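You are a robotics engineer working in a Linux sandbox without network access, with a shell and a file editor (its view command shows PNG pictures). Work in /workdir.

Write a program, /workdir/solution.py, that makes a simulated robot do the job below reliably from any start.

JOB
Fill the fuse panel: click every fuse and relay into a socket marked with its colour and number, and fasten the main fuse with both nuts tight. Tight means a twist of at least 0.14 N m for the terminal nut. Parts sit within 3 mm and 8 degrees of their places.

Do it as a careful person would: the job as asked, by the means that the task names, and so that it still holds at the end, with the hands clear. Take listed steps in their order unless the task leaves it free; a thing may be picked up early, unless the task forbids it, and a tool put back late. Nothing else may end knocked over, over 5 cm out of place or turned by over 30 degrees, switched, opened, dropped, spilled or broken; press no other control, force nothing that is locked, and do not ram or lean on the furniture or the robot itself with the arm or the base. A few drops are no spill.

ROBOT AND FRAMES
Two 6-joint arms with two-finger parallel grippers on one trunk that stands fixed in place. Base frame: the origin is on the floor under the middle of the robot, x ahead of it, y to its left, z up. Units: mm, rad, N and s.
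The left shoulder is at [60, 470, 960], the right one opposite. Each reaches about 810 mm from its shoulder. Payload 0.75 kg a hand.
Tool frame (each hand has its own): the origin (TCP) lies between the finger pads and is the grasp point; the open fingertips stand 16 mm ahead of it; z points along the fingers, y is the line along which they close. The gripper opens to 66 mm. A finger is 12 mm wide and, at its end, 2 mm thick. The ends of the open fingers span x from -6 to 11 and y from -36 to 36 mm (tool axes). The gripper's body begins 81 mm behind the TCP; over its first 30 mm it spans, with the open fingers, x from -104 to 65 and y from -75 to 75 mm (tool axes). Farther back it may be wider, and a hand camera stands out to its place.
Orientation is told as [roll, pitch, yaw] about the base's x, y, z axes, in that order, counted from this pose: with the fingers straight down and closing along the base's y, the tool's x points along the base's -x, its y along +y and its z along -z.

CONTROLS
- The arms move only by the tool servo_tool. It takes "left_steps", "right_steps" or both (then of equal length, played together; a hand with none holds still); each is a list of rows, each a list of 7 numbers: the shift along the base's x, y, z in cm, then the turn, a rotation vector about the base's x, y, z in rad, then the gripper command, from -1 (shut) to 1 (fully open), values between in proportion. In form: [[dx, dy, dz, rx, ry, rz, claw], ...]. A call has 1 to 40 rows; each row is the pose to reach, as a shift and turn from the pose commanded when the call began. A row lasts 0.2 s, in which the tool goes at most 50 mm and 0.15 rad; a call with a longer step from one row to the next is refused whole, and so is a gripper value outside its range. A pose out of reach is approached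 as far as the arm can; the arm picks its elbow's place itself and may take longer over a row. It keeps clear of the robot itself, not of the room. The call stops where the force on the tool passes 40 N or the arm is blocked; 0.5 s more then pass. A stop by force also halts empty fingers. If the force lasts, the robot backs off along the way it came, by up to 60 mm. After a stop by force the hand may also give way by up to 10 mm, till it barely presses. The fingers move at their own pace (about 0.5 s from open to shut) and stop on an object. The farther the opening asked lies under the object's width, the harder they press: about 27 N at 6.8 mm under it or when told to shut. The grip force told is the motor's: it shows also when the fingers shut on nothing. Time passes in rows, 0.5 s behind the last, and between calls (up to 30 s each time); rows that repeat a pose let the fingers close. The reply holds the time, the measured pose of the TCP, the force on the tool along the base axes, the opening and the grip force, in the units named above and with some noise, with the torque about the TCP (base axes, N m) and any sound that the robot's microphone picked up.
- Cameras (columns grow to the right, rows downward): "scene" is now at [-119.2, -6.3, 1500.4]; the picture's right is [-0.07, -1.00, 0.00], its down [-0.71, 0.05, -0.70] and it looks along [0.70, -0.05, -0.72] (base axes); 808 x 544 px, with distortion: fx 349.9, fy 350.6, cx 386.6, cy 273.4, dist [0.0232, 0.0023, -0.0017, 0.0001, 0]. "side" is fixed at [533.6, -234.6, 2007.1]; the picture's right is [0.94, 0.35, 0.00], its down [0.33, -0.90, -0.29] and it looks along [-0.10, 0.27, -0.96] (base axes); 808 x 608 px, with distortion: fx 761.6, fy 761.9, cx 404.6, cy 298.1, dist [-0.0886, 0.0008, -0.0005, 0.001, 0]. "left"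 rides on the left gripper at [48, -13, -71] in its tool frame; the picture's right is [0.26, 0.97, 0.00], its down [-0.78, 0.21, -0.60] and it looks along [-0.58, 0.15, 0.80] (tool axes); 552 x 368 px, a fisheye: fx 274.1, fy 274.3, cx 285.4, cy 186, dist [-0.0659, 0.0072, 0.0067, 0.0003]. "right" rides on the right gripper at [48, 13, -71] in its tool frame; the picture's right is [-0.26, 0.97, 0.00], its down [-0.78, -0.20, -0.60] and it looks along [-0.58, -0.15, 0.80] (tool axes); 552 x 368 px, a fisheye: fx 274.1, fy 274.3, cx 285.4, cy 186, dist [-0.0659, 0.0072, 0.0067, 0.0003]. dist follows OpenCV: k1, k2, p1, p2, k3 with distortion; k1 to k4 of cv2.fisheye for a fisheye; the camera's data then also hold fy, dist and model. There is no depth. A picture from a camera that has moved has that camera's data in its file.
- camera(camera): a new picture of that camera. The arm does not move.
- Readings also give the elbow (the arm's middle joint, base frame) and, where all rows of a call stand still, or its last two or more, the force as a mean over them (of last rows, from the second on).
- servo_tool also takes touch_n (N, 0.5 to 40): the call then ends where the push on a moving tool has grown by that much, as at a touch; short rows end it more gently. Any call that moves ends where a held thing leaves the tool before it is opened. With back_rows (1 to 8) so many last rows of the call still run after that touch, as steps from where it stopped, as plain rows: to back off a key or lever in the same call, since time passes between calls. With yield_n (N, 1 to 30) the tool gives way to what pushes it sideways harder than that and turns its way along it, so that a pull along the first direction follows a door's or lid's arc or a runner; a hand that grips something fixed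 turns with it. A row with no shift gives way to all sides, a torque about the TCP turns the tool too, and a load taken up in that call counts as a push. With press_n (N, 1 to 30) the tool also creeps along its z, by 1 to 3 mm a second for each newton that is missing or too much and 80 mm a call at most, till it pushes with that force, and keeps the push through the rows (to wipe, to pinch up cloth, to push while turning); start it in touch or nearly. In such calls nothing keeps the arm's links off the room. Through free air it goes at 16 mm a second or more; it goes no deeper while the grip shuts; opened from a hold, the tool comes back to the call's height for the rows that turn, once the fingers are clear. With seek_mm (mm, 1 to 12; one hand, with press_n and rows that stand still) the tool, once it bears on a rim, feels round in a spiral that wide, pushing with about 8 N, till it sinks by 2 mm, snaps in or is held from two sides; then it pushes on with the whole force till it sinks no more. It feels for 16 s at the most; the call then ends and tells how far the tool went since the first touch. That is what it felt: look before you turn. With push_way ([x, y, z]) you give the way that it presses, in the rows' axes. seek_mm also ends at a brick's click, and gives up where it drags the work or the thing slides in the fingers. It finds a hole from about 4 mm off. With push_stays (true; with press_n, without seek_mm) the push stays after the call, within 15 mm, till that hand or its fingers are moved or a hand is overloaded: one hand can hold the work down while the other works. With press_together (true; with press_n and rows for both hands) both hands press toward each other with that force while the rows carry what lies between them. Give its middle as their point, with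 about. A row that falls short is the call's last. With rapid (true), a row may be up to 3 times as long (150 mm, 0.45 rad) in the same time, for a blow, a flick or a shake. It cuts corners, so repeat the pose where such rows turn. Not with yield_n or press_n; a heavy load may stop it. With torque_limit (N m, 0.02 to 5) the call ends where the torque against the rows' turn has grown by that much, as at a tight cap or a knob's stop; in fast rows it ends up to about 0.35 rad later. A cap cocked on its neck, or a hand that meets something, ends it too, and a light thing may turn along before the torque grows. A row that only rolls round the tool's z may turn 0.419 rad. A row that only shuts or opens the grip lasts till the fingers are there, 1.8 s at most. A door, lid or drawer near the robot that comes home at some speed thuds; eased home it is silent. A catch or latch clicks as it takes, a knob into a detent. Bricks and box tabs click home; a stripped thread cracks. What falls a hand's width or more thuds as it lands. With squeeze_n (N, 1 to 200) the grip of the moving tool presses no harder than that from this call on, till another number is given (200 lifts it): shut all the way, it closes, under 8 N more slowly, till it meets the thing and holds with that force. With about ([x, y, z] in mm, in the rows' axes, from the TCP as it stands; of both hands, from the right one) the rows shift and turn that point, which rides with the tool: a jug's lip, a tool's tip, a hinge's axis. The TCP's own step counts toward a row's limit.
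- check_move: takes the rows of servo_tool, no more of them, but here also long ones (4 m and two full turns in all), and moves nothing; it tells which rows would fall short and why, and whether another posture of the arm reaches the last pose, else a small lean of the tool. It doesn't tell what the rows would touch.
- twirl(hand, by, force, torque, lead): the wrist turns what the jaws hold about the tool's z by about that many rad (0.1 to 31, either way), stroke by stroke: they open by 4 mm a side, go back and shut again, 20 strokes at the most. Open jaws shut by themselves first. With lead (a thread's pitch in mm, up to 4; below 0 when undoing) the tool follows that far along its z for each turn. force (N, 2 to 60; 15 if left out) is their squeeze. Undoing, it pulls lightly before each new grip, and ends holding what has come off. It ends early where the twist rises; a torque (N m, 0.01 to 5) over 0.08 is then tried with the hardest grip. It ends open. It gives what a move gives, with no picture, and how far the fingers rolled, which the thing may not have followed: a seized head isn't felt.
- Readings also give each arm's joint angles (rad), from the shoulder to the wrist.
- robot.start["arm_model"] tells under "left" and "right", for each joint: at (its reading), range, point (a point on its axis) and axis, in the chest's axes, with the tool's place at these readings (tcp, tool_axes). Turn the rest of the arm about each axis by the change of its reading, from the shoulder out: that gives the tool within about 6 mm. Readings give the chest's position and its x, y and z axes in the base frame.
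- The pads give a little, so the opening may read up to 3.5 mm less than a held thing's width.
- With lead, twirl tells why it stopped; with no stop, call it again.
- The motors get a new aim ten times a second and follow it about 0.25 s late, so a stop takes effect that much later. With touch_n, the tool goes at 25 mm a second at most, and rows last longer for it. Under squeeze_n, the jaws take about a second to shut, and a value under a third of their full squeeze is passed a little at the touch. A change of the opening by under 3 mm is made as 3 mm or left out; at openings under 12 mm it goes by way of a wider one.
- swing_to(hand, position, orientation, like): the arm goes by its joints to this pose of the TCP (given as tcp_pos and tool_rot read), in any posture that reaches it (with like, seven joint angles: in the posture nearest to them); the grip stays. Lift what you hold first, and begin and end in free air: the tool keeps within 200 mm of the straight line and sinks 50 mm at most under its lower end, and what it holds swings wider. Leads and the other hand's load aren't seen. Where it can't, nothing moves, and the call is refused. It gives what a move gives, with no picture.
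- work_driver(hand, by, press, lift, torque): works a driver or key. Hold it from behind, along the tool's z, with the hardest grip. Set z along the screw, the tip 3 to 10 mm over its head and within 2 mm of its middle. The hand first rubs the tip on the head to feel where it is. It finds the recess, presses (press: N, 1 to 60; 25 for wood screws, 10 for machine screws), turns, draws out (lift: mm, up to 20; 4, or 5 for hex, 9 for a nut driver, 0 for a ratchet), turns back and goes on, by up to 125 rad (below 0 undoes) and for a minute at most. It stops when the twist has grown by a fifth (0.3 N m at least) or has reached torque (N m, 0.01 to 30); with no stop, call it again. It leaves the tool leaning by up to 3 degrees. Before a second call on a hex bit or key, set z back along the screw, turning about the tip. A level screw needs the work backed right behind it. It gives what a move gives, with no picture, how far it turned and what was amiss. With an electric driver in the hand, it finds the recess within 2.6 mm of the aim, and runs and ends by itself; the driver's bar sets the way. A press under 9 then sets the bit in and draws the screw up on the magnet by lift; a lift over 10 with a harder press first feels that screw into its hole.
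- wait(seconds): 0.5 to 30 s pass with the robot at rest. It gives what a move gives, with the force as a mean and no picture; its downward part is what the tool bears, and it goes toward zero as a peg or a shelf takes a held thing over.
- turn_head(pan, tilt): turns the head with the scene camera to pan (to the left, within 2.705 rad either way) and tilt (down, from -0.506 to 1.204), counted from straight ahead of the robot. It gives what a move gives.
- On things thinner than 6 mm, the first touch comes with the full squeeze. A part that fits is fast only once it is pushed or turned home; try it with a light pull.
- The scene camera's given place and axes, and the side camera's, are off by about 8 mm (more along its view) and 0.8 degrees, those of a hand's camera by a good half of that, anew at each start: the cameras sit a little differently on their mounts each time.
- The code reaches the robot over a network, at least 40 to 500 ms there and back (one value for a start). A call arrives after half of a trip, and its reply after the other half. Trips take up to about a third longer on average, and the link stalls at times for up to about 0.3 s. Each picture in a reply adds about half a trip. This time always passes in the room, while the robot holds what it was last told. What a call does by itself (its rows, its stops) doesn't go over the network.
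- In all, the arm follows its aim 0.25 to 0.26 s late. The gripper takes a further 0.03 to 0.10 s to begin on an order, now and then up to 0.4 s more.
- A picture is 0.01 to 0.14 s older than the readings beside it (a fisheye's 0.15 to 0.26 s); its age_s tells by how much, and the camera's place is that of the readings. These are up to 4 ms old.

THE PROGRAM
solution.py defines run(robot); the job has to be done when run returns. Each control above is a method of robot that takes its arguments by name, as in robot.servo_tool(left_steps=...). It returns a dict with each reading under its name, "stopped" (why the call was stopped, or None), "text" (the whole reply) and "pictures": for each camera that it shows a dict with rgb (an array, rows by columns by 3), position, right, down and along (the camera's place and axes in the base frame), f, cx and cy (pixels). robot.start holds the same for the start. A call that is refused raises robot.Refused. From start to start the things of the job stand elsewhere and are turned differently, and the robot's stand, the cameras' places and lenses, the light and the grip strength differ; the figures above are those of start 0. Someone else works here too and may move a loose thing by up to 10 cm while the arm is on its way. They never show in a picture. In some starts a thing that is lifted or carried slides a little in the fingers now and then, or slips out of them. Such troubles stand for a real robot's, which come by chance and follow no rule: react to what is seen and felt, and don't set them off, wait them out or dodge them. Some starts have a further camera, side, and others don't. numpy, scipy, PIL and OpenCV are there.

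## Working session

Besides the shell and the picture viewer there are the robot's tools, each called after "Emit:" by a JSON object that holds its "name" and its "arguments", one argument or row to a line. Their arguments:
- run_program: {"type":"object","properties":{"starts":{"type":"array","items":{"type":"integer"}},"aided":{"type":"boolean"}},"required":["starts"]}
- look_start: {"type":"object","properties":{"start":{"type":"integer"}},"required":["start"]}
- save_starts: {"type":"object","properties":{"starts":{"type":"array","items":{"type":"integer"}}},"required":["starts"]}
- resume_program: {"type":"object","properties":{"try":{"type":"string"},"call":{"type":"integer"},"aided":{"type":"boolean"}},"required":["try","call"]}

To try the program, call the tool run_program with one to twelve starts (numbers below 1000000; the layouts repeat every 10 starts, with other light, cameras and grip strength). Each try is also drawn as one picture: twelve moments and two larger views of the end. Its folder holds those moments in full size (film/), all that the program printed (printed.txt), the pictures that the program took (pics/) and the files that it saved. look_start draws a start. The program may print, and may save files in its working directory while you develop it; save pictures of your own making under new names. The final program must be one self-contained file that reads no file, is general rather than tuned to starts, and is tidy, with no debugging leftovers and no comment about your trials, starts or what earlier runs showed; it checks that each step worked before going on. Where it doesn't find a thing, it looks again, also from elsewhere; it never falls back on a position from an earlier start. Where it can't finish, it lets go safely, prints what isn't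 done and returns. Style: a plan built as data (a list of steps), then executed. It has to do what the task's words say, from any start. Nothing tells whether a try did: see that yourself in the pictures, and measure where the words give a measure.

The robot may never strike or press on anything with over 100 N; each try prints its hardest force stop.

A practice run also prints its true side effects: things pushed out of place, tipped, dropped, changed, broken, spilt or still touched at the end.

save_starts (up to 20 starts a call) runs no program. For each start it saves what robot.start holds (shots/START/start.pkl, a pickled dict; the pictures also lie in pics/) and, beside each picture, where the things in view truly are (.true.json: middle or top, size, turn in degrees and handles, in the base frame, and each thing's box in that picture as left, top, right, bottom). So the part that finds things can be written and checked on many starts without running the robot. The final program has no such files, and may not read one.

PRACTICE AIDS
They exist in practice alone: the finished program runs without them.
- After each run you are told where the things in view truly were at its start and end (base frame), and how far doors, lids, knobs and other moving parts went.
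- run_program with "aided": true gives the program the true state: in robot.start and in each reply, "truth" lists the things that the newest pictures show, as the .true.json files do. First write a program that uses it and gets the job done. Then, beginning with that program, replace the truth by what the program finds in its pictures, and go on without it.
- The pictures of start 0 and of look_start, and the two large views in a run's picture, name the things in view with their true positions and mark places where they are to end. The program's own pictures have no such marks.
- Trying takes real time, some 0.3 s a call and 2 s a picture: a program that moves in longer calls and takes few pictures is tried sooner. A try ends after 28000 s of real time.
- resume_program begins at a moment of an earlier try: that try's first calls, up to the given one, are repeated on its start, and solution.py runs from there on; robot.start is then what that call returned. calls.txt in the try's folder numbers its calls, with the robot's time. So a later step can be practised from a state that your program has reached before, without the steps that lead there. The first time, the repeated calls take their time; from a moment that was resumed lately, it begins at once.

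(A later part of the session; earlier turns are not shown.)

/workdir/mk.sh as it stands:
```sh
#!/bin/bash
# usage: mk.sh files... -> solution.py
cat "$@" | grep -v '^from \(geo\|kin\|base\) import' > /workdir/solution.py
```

```bash
cd /workdir && cat src/m_job.py x_dev.py; cat dev.py
```

```text
# ----------------------------------------------------------------------------------------------
# The job: fitting.
# ----------------------------------------------------------------------------------------------

def socket_pose(index):
    kind, middle, _ = SOCKETS[index]
    return shift(*middle, -POCKET[kind])


class Job(Hands):
    desperate = False                       # whether a part may be slid without knowing that it will help

    def fit_one(self, kind, colour, goal, finish):
        """Brings the handiest loose part of a kind and colour into a place."""
        goals = alike(kind, goal)
        loose = [part for part in self.room.parts if (part.kind, part.colour) == (kind, colour) and part.home is None]
        if len(loose) > 1:
            loose.sort(key=lambda part: 2000 if part.T is None else min(1000, route(self.room, self.arms, part, goals)[1]))
        self.bring(loose[0], goals, finish, self.desperate)

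    def press(self, part, goal, force, seek):
        """Feels for the way in and pushes; returns how high the part is left over its goal and whether it clicked."""
        arm = part.arm
        stopped = arm.play([arm.command] * 3, press_n=force, seek_mm=seek, push_way=[0, 0, -1])
        clicked = "snap" in str(arm.reply.get("heard", ""))
        arm.anchor()
        return (arm.tool @ part.H)[2, 3] - goal[2, 3], clicked

    def click_in(self, part, goal):
        arm, entry = part.arm, POCKET[part.kind] + PINS[part.kind]
        contact = POCKET[part.kind] if part.kind == "cartridge" else PINS[part.kind]
        if not self.hover(part, goal, entry + 5):
            return False
        arm.glide(above(goal @ inv(part.H), contact + 0.5), 4)
        for _ in range(3):
            height, clicked = self.press(part, goal, 20, 3)
            if clicked and height < 3:
                self.release(part)
                part.T = part.home = goal
                return True
        arm.glide(above(goal @ inv(part.H), entry + 8), 5)
        return False

    def plug(self, index):
        self.fit_one(SOCKETS[index][0], self.room.labels[index], socket_pose(index), self.click_in)

    def lower_onto_studs(self, part, goal):
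        """Lowers the main fuse or a nut over the studs and lets go once it has slid down them."""
        arm = part.arm
        contact = STUD_TOP - goal[2, 3] - (2 if part.kind == "main" else 0)
        if not self.hover(part, goal, contact + 7):
            return False
        arm.glide(above(goal @ inv(part.H), contact - 1), 4)
        for _ in range(2):
            height, _ = self.press(part, goal, 8 if part.kind == "main" else 5, 2.5)
            if height < 3:
                self.gauge(part, 1.5)
                if norm((part.T - goal)[:2, 3]) < 2.5 and (part.T - goal)[2, 3] < 3.5:
                    self.release(part)
                    part.T = part.home = goal
                    return True
        arm.glide(above(goal @ inv(part.H), contact + 10), 5)
        return False

    def mount(self):
        self.fit_one("main", "black", MAIN_HOME, self.lower_onto_studs)

    def nut_on(self, stud):
        return next((part for part in self.room.parts if part.kind == "nut" and part.home is not None
                     and norm(part.home[:2, 3] - STUDS[stud]) < 5), None)

    def fasten(self, stud):
        """Puts a nut on a stud and turns it till it is down on the main fuse and the fingers slip on it."""
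        if self.nut_on(stud) is None:
            self.fit_one("nut", "brass", shift(*STUDS[stud], NUT_START), self.lower_onto_studs)
        nut = self.nut_on(stud)
        arm, G, azimuths, opening = plan_strokes(self.room, self.arms, nut)

        def tools(angles, lift=0.0):
            return [shift(*STUDS[stud], nut.T[2, 3] + lift) @ pose(rz(angle)) @ G for angle in angles]

        self.use(arm)
        travel(arm, self.room, tools(azimuths, 15)[0], opening)
        self.look(arm)
        arm.glide(tools(azimuths)[0], 5)
        pitch, held = abs(azimuths[-1] - azimuths[0]) / (2 * np.pi), 0
        for stroke in range(int(2.2 * (NUT_START - NUT_SEAT) / pitch)):
            if stroke % 2 == 0:
                T, fit = fit_part("nut", nut.T, [self.look(arm)], self.room.solids(nut), nut.T, NUT_DOUBT)
                if fit.support > 0.45:
                    nut.T = nut.home = shift(*STUDS[stud], T[2, 3])
            arm.grip(0)
            if abs(arm.opening - 19) > 3:
                raise Trouble(f"the fingers closed to {arm.opening:.0f} mm on the nut")
            arm.follow([arm.joints_for(T) for T in tools(azimuths, -0.5)], 26)
            twist_felt = np.dot(arm.reply[arm.side + "_moment"], arm.read[:3, 2]) / arm.read[2, 2]
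            arm.grip(opening)
            held = held + 1 if nut.T[2, 3] < NUT_SEAT + 1 and twist_felt > TIGHT else max(0, held - 1)
            if held == 3:
                arm.glide(above(arm.tool, 25), 8)
                return
            arm.follow([arm.joints_for(T) for T in tools(azimuths[::-1])], 26)
        raise Trouble("the nut does not come tight")

    def clear_away(self):
        self.empty_hands()
        if self.busy:
            self.withdraw(self.busy)
        self.busy = None


# Stages of the job. The steps of a stage are tried in turn; those that fail are tried again after the others.
PLAN = [
    [("find the panel", Job.find_panel)],
    [(f"calibrate the {side} arm", Job.calibrate, side) for side in ("left", "right")],
    [("read the labels", Job.read_labels)],
    [("find the parts", Job.survey)],
    [(f"click a {SOCKETS[index][0]} into socket {index + 1}", Job.plug, index)
     for index in (*range(7, -1, -1), *range(16, 12, -1), *range(12, 7, -1))],
    [("put the main fuse on its studs", Job.mount)],
    [(f"fasten nut {stud + 1}", Job.fasten, stud) for stud in (0, 1)],
    [("clear the hands away", Job.clear_away)],
]


def attempt(job, step):
    """Runs one step; returns None if it worked, else what went wrong, with the hands empty."""
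    _, action, *arguments = step
    try:
        action(job, *arguments)
        return None
    except (Trouble, job.robot.Refused) as trouble:
        try:
            job.empty_hands()
        except (Trouble, job.robot.Refused):
            pass
        return str(trouble)


def run(robot):
    job = Job(robot)
    for stage in PLAN:
        undone = dict.fromkeys(stage)
        for turn in range(3):
            job.desperate = turn > 0
            undone = {step: reason for step in undone if (reason := attempt(job, step))}
        for step, reason in undone.items():
            print(f"Not done: {step[0]} ({reason}).")
# ---- dev only: logging, checkpoints
import pickle, time as _time, traceback, io, os
np.set_printoptions(suppress=True,linewidth=220)
M6=np.array([1,1,1,1e3,1e3,1e3]); _G=globals()
class Rec:
    def __init__(s,robot,n=0): s.robot=robot; s.start=robot.start; s.n=n; s.log=[]; s.t=0; s.Refused=robot.Refused
    def __getattr__(s,name):
        f=getattr(s.robot,name)
        def call(**k):
            r=f(**k); s.n+=1; s.t=r.get('t',s.t)
            s.log.append(dict(n=s.n,name=name,args=k,r={a:b for a,b in r.items() if a not in('pictures','truth','text')}))
            if r.get('heard'): ev('HEARD',r['heard'])
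            if r.get('stopped') and 'press_n' not in k: ev('STOP',r['stopped'])
            return r
        return call
class DEV: robot=None; f=None; V=[]; last=None; depth=0; done=[]; stats={}
def ev(*a):
    DEV.f.write(f'{DEV.robot.n} {DEV.robot.t:.0f} '+' '.join(str(x) for x in a)+'\n'); DEV.f.flush(); DEV.stats[a[0]]=DEV.stats.get(a[0],0)+1
def r1(x,n=1): return ','.join(f'{v:.{n}f}' for v in np.ravel(x))
def r6(T): x=untwist(T); return r1(x[:3])+' '+r1(np.degrees(x[3:]))
def tdesc(T): return 'lean%.0f%s az%.0f'%(np.degrees(np.arccos(-T[2,2])),'h' if T[2,0]>0 else 'l',np.degrees(heading(-T[:3,2])))
class Pk(pickle.Pickler):
    def persistent_id(s,o):
        if isinstance(o,type) and _G.get(o.__name__) is o and o.__name__!='Rotation': return 'c:'+o.__name__
        if isinstance(o,Rec): return 'robot'
class Up(pickle.Unpickler):
    def persistent_load(s,p): return DEV.robot if p=='robot' else _G[p[2:]]
def checkpoint(job):
    views,job.views=job.views,[]
    for a in job.arms: a.reply={k:v for k,v in a.reply.items() if k not in('pictures','truth')}
    with open(f'c{DEV.robot.n}.pkl','wb') as f: Pk(f).dump((job,DEV.done,DEV.robot.n))
    job.views=views
def wrapm(cls,name,pre=None,post=None):
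    f=getattr(cls,name) if cls else _G[name]
    def g(*a,**k):
        x=pre(*a,**k) if pre else None
        r=f(*a,**k)
        if post: post(r,x,*a,**k)
        return r
    if cls: setattr(cls,name,g)
    else: _G[name]=g
def _look(v,x,arm):
    v.n,v.h,v.fits=DEV.robot.n,arm.side,[]; DEV.V.append(v.__dict__ and {'n':v.n}); v.meta=DEV.V[-1]; v.meta.update(h=v.h,q=v.q,opening=v.opening,neutral=v.neutral,fits=v.fits,T=v.T,tool=v.tool,mount=arm.mount)
wrapm(Arm,'look',post=_look)
def _look2(v,x,job,arm): v.meta.update(T=v.T,tool=v.tool,pf=v.pf,placed=v.placed,parts=[(p.kind,p.colour,p.T) for p in job.room.parts if p.T is not None]); DEV.view=v
wrapm(Eyes,'look',post=_look2)
def _fit(r,x,kind,T,views,*a,**k):
    DEV.last=r
    if len(views)==1 and hasattr(views[0],'fits'): views[0].fits.append((kind,r[0],r[1].good,r[1].seen))
wrapm(None,'fit_part',post=_fit)
def pfs(v): return 'panel %d/%d %s'%(v.pf[0],v.pf[1],r1(v.pf[2][:3])) if v.pf[1]>30 else ''
wrapm(Eyes,'track',pre=lambda j,p,*a:p.T,post=lambda r,T,j,p,vs,*a:(len(vs)==1 or not r) and ev('track' if r else 'TRACKFAIL',p.name,f'{DEV.last[1].good}/{DEV.last[1].seen}',r1((DEV.last[0]-T)[:3,3]),r1(np.degrees(rotvec(DEV.last[0]@inv(T)))),pfs(vs[-1])))
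wrapm(Hands,'gauge',pre=lambda j,p,*a:p.H,post=lambda v,H,j,p,*a:ev('gauge',p.name,'%d/%d'%max([f[2:] for f in v.fits] or [(0,0)]),'n%d'%len(v.fits),r6(shift(-FINGERTIP)@p.H@inv(H)@shift(FINGERTIP)),'op',p.arm.opening,pfs(v)))
wrapm(Hands,'pick',pre=lambda j,p,l:ev('pick',p.name,l.arm.side,l.width,r1(p.middle,0),tdesc(l.source@l.G),'sl%.0f'%l.arm.slack(l.source@l.G),'->',r1(l.target[:3,3],0),tdesc(l.target@l.G),'last' if l.last else ''))
wrapm(Hands,'put_down',pre=lambda j,p,T:ev('put',p.name,r1(T[:3,3],0),tdesc(T@inv(p.H))))
wrapm(Hands,'hover',post=lambda r,x,j,p,T,h:r or ev('HOVERFAIL',p.name,'sl%.0f'%p.arm.slack(T@inv(p.H))))
wrapm(Hands,'release',pre=lambda j,p:ev('release',p.name,r6(p.arm.tool@p.H),'F',r1(p.arm.force)))
wrapm(Hands,'drag',pre=lambda j,p,d:ev('DRAG',p.name,r1(p.middle,0)),post=lambda r,x,j,p,d:ev('dragged',r1(p.middle,0)))
wrapm(None,'plan_drag',post=lambda r,x,room,a,p:ev('dragplan',round(r[0],1),*(() if r[1] is None else (tdesc(r[1]),r1(r[2],0),'sl%.0f'%a.slack(r[1])))))
wrapm(None,'plan_strokes',post=lambda r,x,*a:ev('strokes',r[0].side,tdesc(r[1]),len(r[2]),r[3]))
wrapm(Hands,'back_off',pre=lambda j,p:ev('BACKOFF',p.name,'op',j.busy.opening))
wrapm(Eyes,'find',pre=lambda j,p,n:ev('FIND',p.name,r1(n,0)),post=lambda r,x,j,p,n:ev('found',r1(p.middle,0),r1(p.T[2,:3],2),p.level))
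wrapm(Eyes,'follow_panel',pre=lambda j,M:ev('rebase',r6(M)))
wrapm(Eyes,'recheck_panel',pre=lambda j,a:ev('RECHECK'))
wrapm(None,'detect',post=lambda r,x,p,*a,**k:ev('detect' if r else 'undetected',p.name,r1(p.scores[:3],2),*((r1(p.middle,0),r1(p.T[2,:3],2)) if r else ())))
wrapm(Eyes,'take_stock',post=lambda r,x,j,v:ev('stock',len(v),holder_log[-3:],[r1(h.T[:2,3],0) for h in j.room.holders],[p.name for p in j.room.parts if p.T is None]))
wrapm(Job,'press',pre=lambda j,p,g,*a,**k:r6(shift(-g[:3,3])@p.arm.tool@p.H@pose(g[:3,:3].T)),post=lambda r,x,j,p,g,*a,**k:ev('press',p.name,tdesc(p.arm.tool),x,'=>',r6(shift(-g[:3,3])@p.arm.tool@p.H@pose(g[:3,:3].T)),'CLICK' if r[1] else '','F',r1(DEV.robot.log[-2]['r'][p.arm.side+'_contact_force'],0),(DEV.robot.log[-2]['r']['stopped'] or '')[:110]))
def _grip(a,o):
    if o>0 and a.claw==-1 and a.load is None and hasattr(DEV,'view') and DEV.view.fits and DEV.view.fits[-1][0]=='nut': ev('stroke','z%.1f'%DEV.view.fits[-1][1][2,3],'%d/%d'%DEV.view.fits[-1][2:],'tw%.2f'%(np.dot(a.reply[a.side+'_moment'],a.read[:3,2])/a.read[2,2]),'op',a.opening,r1(apply(a.tool,FINGERTIP)),'F',r1(a.force,0))
wrapm(Arm,'grip',pre=_grip,post=lambda r,x,a,o:o==0 and a.load is None and not(DEV.view.fits and DEV.view.fits[-1][0]=='nut' and DEV.view.fits[-1][1][2,3]>3) and ev('grip','op',a.opening,'F',a.reply[a.side+'_grip_force'],r1(apply(a.tool,FINGERTIP))))
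def _tr(s,*a): Exception.__init__(s,*a); ev('TROUBLE',*a)
Trouble.__init__=_tr
_attempt,_run,_Job=attempt,run,Job
def attempt(job,step):
    if step[0] in DEV.done: return None
    if STOP_AT and STOP_AT in step[0] or DEV.robot.t>T_MAX: raise SystemExit
    checkpoint(job); ev('STEP',step[0]); r=_attempt(job,step)
    if r is None: DEV.done.append(step[0])
    else: ev('FAILED',step[0],r)
    return r
RESUME={}; STOP_AT=None; T_MAX=7000
def run(robot):
    DEV.robot=Rec(robot); DEV.f=open('ev.txt','w'); t=_time.time(); global Job
    key=RESUME.get('path')
    if key:
        job,DEV.done,DEV.robot.n=Up(open(key,'rb')).load(); Job=lambda r:job
    try: _run(DEV.robot)
    except SystemExit: pass
    except Exception: ev('CRASH',traceback.format_exc()); print(traceback.format_exc()[-700:])
    finally:
        pickle.dump(dict(V=DEV.V,log=DEV.robot.log),open('log.pkl','wb'))
        print(len(DEV.done),'steps',round(DEV.robot.t),'s',round(_time.time()-t),'real',{k:v for k,v in DEV.stats.items() if k.isupper() and k not in('STEP','HEARD') or k in('press','rebase')})
import pickle, json, glob, sys, time
for _f in sorted(glob.glob('/workdir/src/[a-y]_*.py')): exec(compile(open(_f).read(),_f,'exec'))
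np.set_printoptions(suppress=True,linewidth=180)
def save(n,im): cv2.imwrite(f'/workdir/v/{n}.png',np.ascontiguousarray(np.clip(np.nan_to_num(im),0,255).astype(np.uint8)[...,::-1] if im.ndim==3 else im))
def grid(ims,n):
    ims=[np.clip(np.nan_to_num(i),0,255).astype(np.uint8) for i in ims]; h=max(i.shape[0] for i in ims); w=max(i.shape[1] for i in ims)
    ims=[np.pad(i,((0,h-i.shape[0]),(0,w-i.shape[1]),(0,0))) for i in ims]
    while len(ims)%n: ims.append(ims[0]*0)
    return np.vstack([np.hstack(ims[i:i+n]) for i in range(0,len(ims),n)])
def start(s): return pickle.load(open(f'/workdir/shots/{s}/start.pkl','rb'))
def loadpic(path):
    p=json.load(open(path+'.json')); p['rgb']=cv2.imread(path+'.png')[...,::-1].copy(); return p
class FakeRobot:
    def __init__(s,n): s.start=start(n)
def fat(d):
    v=View.__new__(View); v.__dict__.update(d); v.rgb=v.rgb.astype(np.float32)
    r,c=np.indices(v.rgb.shape[:2]); v.bare=np.hypot(c-v.c[0],r-v.c[1])>.99*v.f[0] if v.fisheye else np.zeros(r.shape,bool); v.hidden=v.bare.copy(); v.likeness={}; return v
def loadarm(s,h,state):
    a=Arm(FakeRobot(s if s<20 else s%10),h); a.__dict__.update(state); return a
def load(run,s):
    D=pickle.load(open(f'/workdir/runs/{run:03d}_start{s}/log.pkl','rb'))
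    D['V']=[fat(v) for v in D['V']]; D['arms']={h:loadarm(s,h,a) for h,a in D['arms'].items()}
    for v in D['V']:
        if hasattr(v,'h'): T,tool=v.T,v.tool; D['arms'][v.h].locate(v); v.T,v.tool=T,tool
    for h in D['arms']:
        V=[v for v in D['V'] if getattr(v,'h',0)==h]
        if V and getattr(V[0],'neutral',None) is None and any(v.tag=='cal' for v in V):
            g=panel_grey([v for v in V if v.tag=='cal'])
            for v in V: v.neutral=g
    return D
CENTRE={s:((478,132) if s in(1,4,6,7,8,9) else (573,31) if s==3 else (530,82)) for s in range(10)}
def true_parts(s):
    parts=[]
    for t in truth(s%10):
        k=t['name'].split(); kind='main' if k[0]=='main' else k[1]; c=np.array(t['centre'])-(*CENTRE[s%10],830); yaw=np.radians(t['yaw'])
        if kind=='blade': T=pose(rz(yaw)@ry(np.pi/2)@rz(np.pi/2),c+(0,0,.5))@shift(0,0,-5)
        elif kind=='main': T=pose(rz(yaw),c-(0,0,7))
        else: T=pose(rz(yaw+np.pi/2),(*c[:2],-25 if kind=='cartridge' else -11))
        parts.append(Part(kind,'black' if kind=='main' else k[0],T))
    g=[p for p in parts if p.name=='green cartridge'][0]; F=pose(g.T[:3,:3],g.T[:3,3]*(1,1,0))
    parts+=[Part('relay','blue',F@shift(0,48,-11)),Part('relay','black',F@shift(54,0,-11)),Part('nut','brass',F@shift(163,32,-11)),Part('nut','brass',F@shift(163,-32,-11))]
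    return parts,F@shift(77,0,0)
def best_views(V,c,n=2,solids=()):
    ok=[v for v in V if shows(v,np.array([c]),solids,330)[0]]
    return sorted(ok,key=lambda v:norm(v.eye-c)/-unit(c-v.eye)[2])[:n]
def ortho(v,c,half,res,z=None,yaw=0):
    t=np.arange(-half,half,res); P=ground(-t,-t,0)@rz(yaw).T+np.array([c[0],c[1],c[2] if z is None else z]); return sample(v.rgb,v.pixels(P))
def draw(v,P,im=None,k=1,col=(255,0,255),r=1):
    if im is None: im=cv2.resize(v.rgb,None,fx=k,fy=k,interpolation=cv2.INTER_CUBIC)
    for u in (v.pixels(np.reshape(P,(-1,3)))+.5)*k-.5: cv2.circle(im,tuple(int(round(x)) for x in u),r,col,-1)
    return im
def zoom(v,c,half,px=300,up=(0,0,1.)):
    """pinhole view from the camera toward world point c; returns image, projector"""
    c=np.array(c,float); d=unit(c-v.eye); r=unit(np.cross(d,up)); dn=np.cross(d,r); t=(np.arange(px)+.5)/px*2*half-half
    P=c+t[None,:,None]*r+t[:,None,None]*dn; uv=v.pixels(P).astype(np.float32)
    im=cv2.remap(v.rgb,uv[...,0],uv[...,1],cv2.INTER_CUBIC); D=norm(c-v.eye)
    def pr(Q):
        Q=np.reshape(Q,(-1,3))-v.eye; s=D/(Q@d); return np.c_[(Q@r)*s,(Q@dn)*s]/(2*half)*px+px/2-.5
    return im,pr
def dots(im,uv,col=(255,0,255),r=1):
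    for u in uv: cv2.circle(im,tuple(int(round(x)) for x in u),r,col,-1) if r else im.__setitem__((np.clip(int(round(u[1])),0,len(im)-1),np.clip(int(round(u[0])),0,im.shape[1]-1)),col)
    return im
def relocate(D):
    for v in D['V']: D['arms'][v.h].locate(v)
def truth(s): return json.load(open(glob.glob(f'/workdir/shots/{s}/pics/*scene.true.json')[0]))['things']
def recal(D):
    for h,a in D['arms'].items():
        if a.sightings: a.sightings=[x[:3] for x in a.sightings]; a.calibrate(D['Tp'])
    relocate(D)
def mosaic(V,xs,ys,z):
    P=ground(xs,ys,z); acc=[]; 
    for v in V:
        im=v.rgb.copy(); im[v.hidden]=np.nan; x=sample(im,v.pixels(P)); d=P-v.eye; x[(apply(v.T,P)[...,2]<10)|(-unit(d)[...,2]<.6)|(norm(d,axis=-1)>230)]=np.nan; acc.append(x)
    import warnings; warnings.simplefilter('ignore')
    return np.nanmedian(acc,0)
```

```bash
cd /workdir && sed -i 's/np.degrees(np.arccos(-T\[2,2\]))/np.degrees(np.arccos(np.clip(-T[2,2],-1,1)))/' x_dev.py && echo 'T_MAX=800' > k.py && ./mk.sh src/*.py x_dev.py k.py && python -c "import solution"
```

```text
(no output)
```

Emit:
{"name": "run_program", "arguments": {
  "starts": [1,2,4]
}}

```text
start 1: the program ran to its end; ended at 885 s after 310 calls; force stops 0; side effects: none; picture: runs/013_start1/film.png
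truly, at the start (base frame, mm): main fuse middle [600.0, 379.0, 821.0], turned 1.0 degrees; green blade fuse middle [363.0, 236.0, 804.0], turned 35.0 degrees; yellow blade fuse middle [522.0, 490.0, 804.0], turned 170.0 degrees; blue blade fuse middle [536.0, 434.0, 804.0], turned 33.0 degrees; orange blade fuse middle [353.0, 279.0, 804.0], turned 100.0 degrees; yellow blade fuse middle [465.0, 481.0, 804.0], turned -7.0 degrees; red blade fuse middle [625.0, 430.0, 804.0], turned -64.0 degrees; green blade fuse middle [391.0, 519.0, 804.0], turned 133.0 degrees; orange blade fuse middle [619.0, 220.0, 804.0], turned -150.0 degrees; pink cartridge fuse middle [496.0, -53.0, 819.0], turned -80.0 degrees; yellow cartridge fuse middle [566.0, -138.0, 819.0], turned -80.0 degrees; green cartridge fuse middle [451.0, -109.0, 819.0], turned -80.0 degrees; pink cartridge fuse middle [512.0, -147.0, 819.0], turned -80.0 degrees; red cartridge fuse middle [550.0, -44.0, 819.0], turned -80.0 degrees; black relay middle [459.0, -156.0, 825.0], turned -80.0 degrees; white relay middle [558.0, -91.0, 825.0], turned -80.0 degrees
truly, at the end (base frame, mm): main fuse middle [602.0, 379.0, 821.0], turned 1.0 degrees; green blade fuse middle [363.0, 236.0, 804.0], turned 35.0 degrees; yellow blade fuse middle [431.0, 207.0, 828.0], turned -91.0 degrees; blue blade fuse middle [431.0, 178.0, 828.0], turned -91.0 degrees; orange blade fuse middle [431.0, 33.0, 828.0], turned 89.0 degrees; yellow blade fuse middle [432.0, 120.0, 828.0], turned -90.0 degrees; red blade fuse middle [432.0, 91.0, 828.0], turned -90.0 degrees; green blade fuse middle [363.0, 329.0, 813.0], turned -40.0 degrees; orange blade fuse middle [432.0, 149.0, 828.0], turned -91.0 degrees; pink cartridge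 fuse middle [496.0, -53.0, 819.0], turned -80.0 degrees; yellow cartridge fuse middle [566.0, -138.0, 819.0], turned -80.0 degrees; green cartridge fuse middle [451.0, -109.0, 819.0], turned -80.0 degrees; pink cartridge fuse middle [512.0, -147.0, 819.0], turned -80.0 degrees; red cartridge fuse middle [550.0, -44.0, 819.0], turned -80.0 degrees; black relay middle [459.0, -156.0, 825.0], turned -80.0 degrees; white relay middle [558.0, -91.0, 825.0], turned -80.0 degrees
11 steps 885 s 1020 real {'press': 18, 'TROUBLE': 1, 'FAILED': 1}

start 2: the program ran to its end; ended at 881 s after 387 calls; force stops 0; side effects: none; picture: runs/013_start2/film.png
truly, at the start (base frame, mm): main fuse middle [575.0, 271.0, 826.0], turned -113.0 degrees; green blade fuse middle [582.0, 379.0, 804.0], turned 13.0 degrees; yellow blade fuse middle [645.0, 203.0, 804.0], turned 95.0 degrees; blue blade fuse middle [493.0, 454.0, 804.0], turned 178.0 degrees; orange blade fuse middle [509.0, 400.0, 804.0], turned -147.0 degrees; yellow blade fuse middle [637.0, 438.0, 804.0], turned -42.0 degrees; red blade fuse middle [450.0, 373.0, 804.0], turned 5.0 degrees; green blade fuse middle [662.0, 327.0, 804.0], turned 114.0 degrees; orange blade fuse middle [659.0, 143.0, 804.0], turned 50.0 degrees; pink cartridge fuse middle [497.0, -101.0, 819.0], turned -78.0 degrees; yellow cartridge fuse middle [570.0, -184.0, 819.0], turned -78.0 degrees; green cartridge fuse middle [455.0, -160.0, 819.0], turned -78.0 degrees; pink cartridge fuse middle [517.0, -195.0, 819.0], turned -78.0 degrees; red cartridge fuse middle [550.0, -90.0, 819.0], turned -78.0 degrees; black relay middle [465.0, -207.0, 825.0], turned -78.0 degrees; white relay middle [560.0, -137.0, 825.0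], turned -78.0 degrees
truly, at the end (base frame, mm): main fuse middle [579.0, 267.0, 826.0], turned -111.0 degrees; green blade fuse middle [481.0, 12.0, 828.0], turned -90.0 degrees; yellow blade fuse middle [481.0, 70.0, 828.0], turned -90.0 degrees; blue blade fuse middle [480.0, 128.0, 828.0], turned -90.0 degrees; orange blade fuse middle [481.0, -17.0, 828.0], turned -90.0 degrees; yellow blade fuse middle [480.0, 157.0, 828.0], turned -90.0 degrees; red blade fuse middle [481.0, 41.0, 828.0], turned -90.0 degrees; green blade fuse middle [662.0, 327.0, 804.0], turned 114.0 degrees; orange blade fuse middle [480.0, 99.0, 828.0], turned -90.0 degrees; pink cartridge fuse middle [497.0, -101.0, 819.0], turned -78.0 degrees; yellow cartridge fuse middle [570.0, -184.0, 819.0], turned -78.0 degrees; green cartridge fuse middle [455.0, -160.0, 819.0], turned -78.0 degrees; pink cartridge fuse middle [517.0, -195.0, 819.0], turned -78.0 degrees; red cartridge fuse middle [550.0, -90.0, 819.0], turned -78.0 degrees; black relay middle [465.0, -207.0, 825.0], turned -78.0 degrees; white relay middle [560.0, -137.0, 825.0], turned -78.0 degrees
12 steps 881 s 999 real {'press': 13, 'TROUBLE': 1, 'BACKOFF': 1, 'RECHECK': 10, 'HOVERFAIL': 10}

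start 4: the program ran to its end; ended at 838 s after 320 calls; force stops 0; side effects: none; picture: runs/013_start4/film.png
truly, at the start (base frame, mm): main fuse middle [568.0, 294.0, 826.0], turned 160.0 degrees; green blade fuse middle [609.0, 225.0, 804.0], turned -152.0 degrees; yellow blade fuse middle [627.0, 367.0, 804.0], turned -180.0 degrees; blue blade fuse middle [478.0, 451.0, 804.0], turned 49.0 degrees; orange blade fuse middle [591.0, 465.0, 804.0], turned -88.0 degrees; yellow blade fuse middle [607.0, 166.0, 804.0], turned 9.0 degrees; red blade fuse middle [427.0, 494.0, 804.0], turned 102.0 degrees; green blade fuse middle [360.0, 240.0, 804.0], turned 92.0 degrees; orange blade fuse middle [358.0, 400.0, 804.0], turned 75.0 degrees; pink cartridge fuse middle [474.0, -42.0, 819.0], turned -98.0 degrees; yellow cartridge fuse middle [514.0, -145.0, 819.0], turned -98.0 degrees; green cartridge fuse middle [413.0, -82.0, 819.0], turned -98.0 degrees; pink cartridge fuse middle [460.0, -137.0, 819.0], turned -98.0 degrees; red cartridge fuse middle [527.0, -50.0, 819.0], turned -98.0 degrees; black relay middle [407.0, -130.0, 825.0], turned -98.0 degrees; white relay middle [520.0, -98.0, 825.0], turned -98.0 degrees
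truly, at the end (base frame, mm): main fuse middle [570.0, 293.0, 826.0], turned 160.0 degrees; green blade fuse middle [609.0, 225.0, 804.0], turned -152.0 degrees; yellow blade fuse middle [431.0, 207.0, 828.0], turned -89.0 degrees; blue blade fuse middle [198.0, 23.0, 50.0], turned 90.0 degrees; orange blade fuse middle [431.0, 149.0, 828.0], turned -89.0 degrees; yellow blade fuse middle [431.0, 120.0, 828.0], turned -91.0 degrees; red blade fuse middle [432.0, 91.0, 828.0], turned -90.0 degrees; green blade fuse middle [432.0, 62.0, 828.0], turned -90.0 degrees; orange blade fuse middle [431.0, 33.0, 828.0], turned -90.0 degrees; pink cartridge fuse middle [474.0, -42.0, 819.0], turned -98.0 degrees; yellow cartridge fuse middle [514.0, -145.0, 819.0], turned -98.0 degrees; green cartridge fuse middle [413.0, -82.0, 819.0], turned -98.0 degrees; pink cartridge fuse middle [460.0, -137.0, 819.0], turned -98.0 degrees; red cartridge fuse middle [527.0, -50.0, 819.0], turned -98.0 degrees; black relay middle [407.0, -130.0, 825.0], turned -98.0 degrees; white relay middle [520.0, -98.0, 825.0], turned -98.0 degrees
  return _nanquantile_unchecked(
11 steps 837 s 1009 real {'press': 12, 'TROUBLE': 2, 'BACKOFF': 1, 'TRACKFAIL': 3, 'FIND': 3, 'FAILED': 1}
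```

```bash
cd /workdir && cat runs/013_start1/ev.txt | cut -c1-230
```

```text
0 0 STEP find the panel
5 9 STEP calibrate the left arm
26 81 STEP calibrate the right arm
49 171 STEP read the labels
49 171 STEP find the parts
107 272 detect green blade 1.12 -92,392,-25 -0.00,1.00,0.00
107 272 detect yellow blade 1.12 38,359,-26 0.00,1.00,0.00
107 272 detect blue blade 1.18,0.57 63,306,-25 -0.00,1.00,0.00
107 272 detect orange blade 1.24 135,86,-25 -0.00,1.00,0.00
107 272 detect yellow blade 1.21 -7,348,-25 -0.00,1.00,-0.00
107 272 detect red blade 1.16 149,293,-25 -0.00,1.00,0.00
107 272 detect green blade 1.31 -111,108,-25 0.00,1.00,-0.00
107 272 detect orange blade 1.16 -127,141,-25 0.00,1.00,-0.00
107 272 detect pink cartridge 1.25 18,-183,-10 -0.00,-0.00,1.00
107 272 detect yellow cartridge 1.00 87,-269,-12 0.00,0.00,1.00
107 272 detect green cartridge 1.09 -28,-241,-12 -0.00,0.00,1.00
107 272 detect pink cartridge 0.99 34,-278,-11 0.00,0.00,1.00
107 272 detect red cartridge 1.05,0.82 71,-175,-12 0.00,0.00,1.00
107 272 detect black relay 1.12,1.01,0.81 -20,-288,-0 0.00,0.00,1.00
107 272 detect white relay 1.00,0.59 79,-222,1 0.00,-0.00,1.00
107 272 detect blue relay 1.13 -35,-193,2 -0.01,0.00,1.00
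107 272 detect black relay 1.01,0.81,0.60 26,-231,1 -0.00,0.01,1.00
107 272 detect black main 0.91,0.91 121,248,-10 0.43,-0.01,0.90
107 272 detect brass nut 1.11 125,-184,0 0.00,0.00,1.00
107 272 detect brass nut 1.07 135,-243,-0 0.00,0.00,1.00
107 272 stock 28 [(649, 811), (289, 665)] ['4,216', '49,-226'] []
107 272 STEP click a blade into socket 8
107 272 pick orange blade left 29 -127,141,-25 lean15h az75 sl55 -> 15,230,-6 lean15h az-75 
109 310 track orange blade 92/106 -0.2,0.2,-0.1 0.1,-0.0,-0.6 panel 106/106 -0.7,0.6,0.8
111 312 track orange blade 92/106 0.1,0.0,0.4 0.1,0.0,-0.1 panel 70/70 0.2,0.0,-0.3
113 316 grip op 27.8 F 29.4 -128.6,139.6,-27.1
115 318 gauge orange blade 71/80 n1 -0.7,-0.0,-0.3 -1.0,5.7,-0.4 op 27.8 panel 103/105 -0.3,-0.2,-0.1
115 318 put orange blade -7,110,4 lean9h az33
118 323 gauge orange blade 62/75 n1 0.4,-0.3,-0.4 0.3,0.5,0.3 op 27.8 panel 250/264 -0.2,0.7,-0.1
119 325 release orange blade -5.7,111.3,5.2 81.0,-46.6,-46.7 F 6.6,-1.9,8.1
121 329 pick orange blade left 29 -15,106,5 lean48h az-150 sl94 -> -48,-98,-7 lean42l az90 last
123 335 track orange blade 86/106 -0.2,-0.1,-0.4 0.1,-0.2,0.7 panel 269/287 0.1,0.4,0.0
125 337 track orange blade 93/106 0.1,-0.0,-0.4 0.2,-0.1,-0.4 panel 221/252 0.0,0.3,-0.2
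127 341 grip op 27.8 F 30.4 -17.5,104.1,3.2
129 343 gauge orange blade 72/82 n1 -2.6,0.0,0.0 0.4,1.8,-0.6 op 27.8 panel 209/229 0.6,-0.3,0.1
132 350 gauge orange blade 76/83 n1 1.3,-0.1,1.0 -0.4,-5.3,1.0 op 27.8 panel 145/157 -0.8,0.3,-0.5
135 358 press orange blade lean41l az90 0.3,0.3,13.0 -0.1,0.2,0.1 => -0.7,-4.8,7.5 -2.6,0.0,-0.2  F -1,1,2 stopped in row 3 (left hand): it sank and bears again, or is held from two sides; the commanded pose is now th
136 370 HEARD snap
137 372 press orange blade lean45l az90 -0.7,-4.8,7.5 -2.6,0.0,-0.2 => -1.1,-3.1,0.6 -6.4,-1.2,-1.2 CLICK F -1,2,3 stopped in row 3 (left hand): it sank and bears again, or is held from two sides; the commanded pose is now th
137 372 release orange blade -48.7,-100.8,-6.4 -6.4,-1.2,-1.2 F -2.3,1.9,-0.6
139 375 STEP click a blade into socket 7
139 375 pick green blade left 29 -92,392,-25 lean42h az134 sl35 -> -48,-69,-7 lean48l az90 last
141 384 track green blade 92/120 0.2,0.0,-1.8 -0.1,-0.1,0.2 
143 386 track green blade 75/92 0.0,0.0,0.2 -0.1,-0.1,0.1 
145 389 grip op 27.8 F 29.7 -93.0,395.6,-26.2
147 391 gauge green blade 69/82 n1 -2.3,-0.3,-2.7 0.1,5.6,0.2 op 27.8 
147 391 TROUBLE no way was found for the green blade
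148 397 release green blade -102.9,194.8,3.0 -90.1,-36.9,32.6 F 1.9,0.8,2.9
150 400 FAILED click a blade into socket 7 no way was found for the green blade
150 400 STEP click a blade into socket 6
150 400 pick red blade left 29 149,293,-25 lean45h az116 sl53 -> -38,225,-6 lean45h az60 
152 406 track red blade 84/112 -0.2,-0.5,-1.4 -0.1,-0.1,-0.0 panel 192/213 -0.4,-0.9,0.3
154 408 track red blade 85/110 -0.4,0.4,-0.2 -0.0,-0.0,0.5 panel 48/53 -0.5,0.1,-0.1
157 413 grip op 27.8 F 30.1 150.3,289.8,-25.6
159 415 gauge red blade 66/92 n1 0.5,-0.1,-1.4 -0.8,5.4,-0.3 op 27.8 panel 168/193 0.6,-0.3,-0.2
159 415 put red blade -36,223,-6 lean40h az46
162 423 gauge red blade 64/80 n1 0.0,0.3,0.1 -0.1,0.7,-0.2 op 27.8 panel 68/68 -0.5,0.2,-0.2
163 425 release red blade -34.8,223.9,-5.9 84.9,-35.2,-35.2 F 4.0,1.3,6.8
165 428 pick red blade left 29 -43,216,-6 lean45h az-135 sl89 -> -48,-40,-7 lean45l az90 last
167 434 track red blade 86/101 1.3,-0.2,-0.6 0.1,-0.0,0.4 
169 436 track red blade 86/101 -0.0,0.0,-0.0 0.2,-0.1,-0.1 
171 440 grip op 27.8 F 30.1 -43.6,213.5,-7.2
173 442 gauge red blade 72/83 n1 -1.3,-0.1,-1.3 0.1,0.5,0.1 op 27.8 
176 449 gauge red blade 64/83 n1 0.2,0.1,-0.1 -0.0,-1.1,0.5 op 27.8 panel 263/309 -0.6,0.2,-0.1
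179 460 press red blade lean46l az91 0.6,0.4,13.3 0.0,0.0,0.2 => -0.5,-2.5,6.2 -2.1,-1.1,-0.4  F -5,2,2 stopped in row 3 (left hand): it sank and bears again, or is held from two sides; the commanded pose is now th
180 470 HEARD snap
181 471 press red blade lean50l az89 -0.5,-2.5,6.2 -2.1,-1.1,-0.4 => -0.2,-2.5,1.2 -5.5,-1.2,-2.3 CLICK F 3,0,2 stopped in row 3 (left hand): it sank and bears again, or is held from two sides; the commanded pose is now th
181 471 release red blade -47.8,-42.2,-5.8 -1.8,8.5,177.5 F 1.7,-0.4,1.4
183 475 STEP click a blade into socket 5
183 475 pick yellow blade left 29 -7,348,-25 lean42h az-8 sl30 -> -48,-11,-7 lean48l az90 last
185 481 track yellow blade 78/101 0.7,0.4,0.5 0.0,0.1,1.2 
187 483 track yellow blade 75/101 -0.3,0.1,0.1 0.0,-0.0,-0.1 
189 487 grip op 27.8 F 30.3 -4.1,348.3,-25.6
191 489 gauge yellow blade 74/85 n1 -0.2,-0.2,0.0 -0.1,-0.9,0.1 op 27.8 
194 496 gauge yellow blade 57/79 n1 0.1,-0.1,0.1 -0.1,-2.1,0.0 op 27.8 panel 295/372 -0.8,0.4,-0.4
196 509 HEARD snap
197 510 press yellow blade lean48l az90 1.2,0.4,13.5 -0.1,-0.1,0.2 => -0.9,-1.4,1.2 -2.9,-0.5,0.2 CLICK F -2,1,0 stopped in row 3 (left hand): it sank and bears again, or is held from two sides; the commanded pose is now th
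197 510 release yellow blade -48.5,-12.2,-5.8 -2.9,-0.5,0.2 F 0.1,-0.4,0.9
199 513 STEP click a blade into socket 4
199 513 pick orange blade left 29 135,86,-25 lean18h az-149 sl25 -> -19,94,4 lean18h az75 
201 518 track orange blade 84/112 -0.3,-0.0,-1.1 -0.1,0.1,0.2 panel 160/179 0.1,0.8,1.1
203 520 track orange blade 70/107 -0.1,-0.7,-0.8 -0.1,0.1,-0.6 panel 57/64 -0.0,0.3,-0.7
205 524 grip op 27.8 F 29.8 131.8,82.8,-26.6
207 526 gauge orange blade 69/97 n1 -0.6,-0.1,-3.1 -1.0,-4.2,-0.2 op 27.8 panel 49/55 -0.1,0.1,-0.7
207 526 put orange blade -26,100,4 lean22h az32
210 536 gauge orange blade 62/92 n1 -0.1,0.3,-0.3 0.3,-1.0,0.1 op 27.8 panel 255/265 -0.3,0.6,0.0
211 538 release orange blade -25.6,100.3,4.2 52.2,90.3,90.9 F -6.2,3.6,5.0
213 542 pick orange blade left 29 -16,106,5 lean45l az30 sl36 -> -48,18,-7 lean45h az90 last
215 548 track orange blade 63/84 0.1,-1.1,-0.3 -0.2,-0.1,0.5 panel 424/496 -0.2,0.8,-0.5
217 550 track orange blade 68/76 -0.5,0.0,0.0 -0.1,0.1,-0.6 panel 348/433 -0.0,-0.3,0.0
219 554 grip op 27.8 F 29.7 -14.6,106.2,5.0
221 556 gauge orange blade 37/38 n1 -1.3,-0.0,-0.4 -0.0,-0.5,-0.5 op 27.8 panel 412/450 -0.5,0.6,-0.4
224 564 gauge orange blade 39/39 n1 0.3,-0.0,0.0 -0.1,-0.4,0.0 op 27.8 panel 341/368 -0.0,0.4,0.2
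227 585 press orange blade lean48h az91 0.0,-0.1,13.0 0.2,0.0,-0.3 => -0.4,-1.4,6.0 -2.1,-0.2,0.5  F -4,2,2 stopped in row 3 (left hand): it sank and bears again, or is held from two sides; the commanded pose is now th
228 600 HEARD snap
229 601 press orange blade lean52h az89 -0.4,-1.4,6.0 -2.1,-0.2,0.5 => -0.6,-1.0,0.0 -6.6,-0.6,-1.9 CLICK F 3,0,2 stopped in row 3 (left hand): it sank and bears again, or is held from two sides; the commanded pose is now th
229 601 release orange blade -48.2,17.3,-7.0 -6.6,-0.6,-1.9 F -2.3,2.0,0.5
231 604 STEP click a blade into socket 3
231 604 pick blue blade left 29 63,306,-25 lean3h az32 sl76 -> 12,180,-6 lean3h az90 
233 609 track blue blade 82/105 -0.0,0.7,0.4 0.2,-0.2,0.8 
235 611 track blue blade 93/110 0.1,-0.2,-0.5 0.1,-0.1,-0.2 
237 615 grip op 27.8 F 30.0 65.8,309.3,-24.9
239 617 gauge blue blade 74/95 n1 -0.8,0.0,0.0 0.1,-2.9,0.6 op 27.8 
239 617 put blue blade -19,94,4 lean6h az74
242 622 gauge blue blade 80/95 n1 -0.3,-0.1,0.5 0.2,0.6,-0.1 op 27.8 panel 199/221 -0.6,0.5,0.8
243 624 release blue blade -18.6,94.9,5.0 15.5,119.6,119.3 F 0.4,1.1,6.9
245 628 pick blue blade left 29 -16,106,5 lean39h az75 sl89 -> -48,47,-7 lean51l az90 last
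247 630 track blue blade 85/106 0.9,-1.2,-0.1 -0.1,0.0,0.6 panel 303/310 -0.4,-0.2,-0.1
249 632 track blue blade 68/106 0.1,-0.0,-0.2 0.0,0.0,-0.2 panel 293/306 0.0,0.8,0.6
251 635 grip op 27.8 F 29.9 -13.9,105.3,3.4
253 637 gauge blue blade 66/84 n1 -0.7,-0.3,2.3 0.3,3.7,0.2 op 27.8 panel 287/299 0.3,-0.5,-0.6
256 645 gauge blue blade 62/69 n1 -0.0,0.3,-0.2 0.1,-1.3,-0.2 op 27.8 panel 359/507 -0.2,0.2,-0.1
259 665 press blue blade lean55l az91 1.0,1.1,13.3 -0.2,0.0,0.2 => 1.3,0.7,13.5 -1.5,-1.3,-0.8  F 2,-2,9 
261 684 press blue blade lean56l az91 1.3,0.7,13.5 -1.5,-1.3,-0.8 => 2.4,-0.3,13.3 -2.7,-1.7,-0.8  F -3,4,8 
263 702 press blue blade lean57l az91 2.4,-0.3,13.3 -2.7,-1.7,-0.8 => 2.4,-1.3,13.6 -4.0,-1.8,-1.3  F 0,1,8 
267 707 gauge blue blade 76/83 n1 0.1,-0.0,-0.6 0.3,0.8,-0.7 op 27.8 panel 362/505 -0.6,0.8,-0.2
269 727 HEARD snap
270 728 press blue blade lean57l az89 -1.6,-0.9,12.8 -0.0,0.2,-0.0 => -1.1,-1.8,0.7 -2.7,-0.6,-2.1 CLICK F 0,0,2 stopped in row 3 (left hand): it sank and bears again, or is held from two sides; the commanded pose is now th
270 728 release blue blade -48.7,45.5,-6.3 -2.7,-0.6,-2.1 F -1.8,1.4,1.1
272 731 STEP click a blade into socket 2
272 731 pick yellow blade left 29 38,359,-26 lean48l az169 sl10 -> -48,76,-7 lean42h az90 last
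274 736 track yellow blade 65/80 3.4,2.1,0.3 -0.2,-0.3,1.5 
276 738 track yellow blade 61/70 0.1,-0.2,0.4 0.0,-0.0,-0.1 
278 741 grip op 27.8 F 29.6 38.7,366.7,-24.0
280 743 gauge yellow blade 38/38 n1 0.6,0.0,-2.2 -0.2,0.3,0.6 op 27.8 
283 750 gauge yellow blade 38/38 n1 0.5,0.0,-0.1 0.0,-1.3,0.2 op 27.8 panel 305/318 0.2,0.3,0.0
286 771 press yellow blade lean44h az91 -0.1,-0.4,11.0 0.1,0.0,-0.1 => 1.8,-2.5,10.9 -0.7,-0.3,1.3  F 4,-0,6 
288 790 press yellow blade lean44h az92 1.8,-2.5,10.9 -0.7,-0.3,1.3 => 2.0,-3.4,10.7 -1.3,-1.0,1.1  F -3,4,9 
290 808 press yellow blade lean45h az92 2.0,-3.4,10.7 -1.3,-1.0,1.1 => 2.1,-4.4,10.6 -2.3,-1.5,0.6  F 2,2,8 
294 812 gauge yellow blade 40/40 n1 -0.1,0.0,-0.6 0.1,-3.4,-0.7 op 27.8 panel 311/325 0.3,0.3,0.1
297 833 press yellow blade lean47h az90 -0.1,-0.1,11.4 0.2,0.2,0.1 => 2.0,-2.0,11.2 -0.7,-0.2,0.1  F -7,4,11 
299 846 press yellow blade lean51h az93 2.0,-2.0,11.2 -0.7,-0.2,0.1 => -0.6,0.0,3.6 -4.6,-3.0,0.7  F 1,1,2 stopped in row 3 (left hand): it sank and bears again, or is held from two sides; the commanded pose is now th
301 865 press yellow blade lean53h az93 -0.6,0.0,3.6 -4.6,-3.0,0.7 => -0.5,-0.7,2.9 -6.6,-4.4,0.0  F 6,-10,9 
305 870 gauge yellow blade 40/40 n1 0.1,0.0,-0.6 -0.0,-5.7,-0.1 op 27.8 panel 315/332 0.1,-0.1,0.1
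307 881 HEARD snap
308 882 press yellow blade lean51h az89 0.4,0.2,12.1 0.2,-0.2,0.3 => -1.3,0.3,-0.9 0.9,-0.5,-1.2 CLICK F 2,2,3 stopped in row 3 (left hand): it sank and bears again, or is held from two sides; the commanded pose is now th
308 882 release yellow blade -48.9,76.5,-7.9 0.9,-0.5,-1.2 F 0.3,1.2,1.4
```

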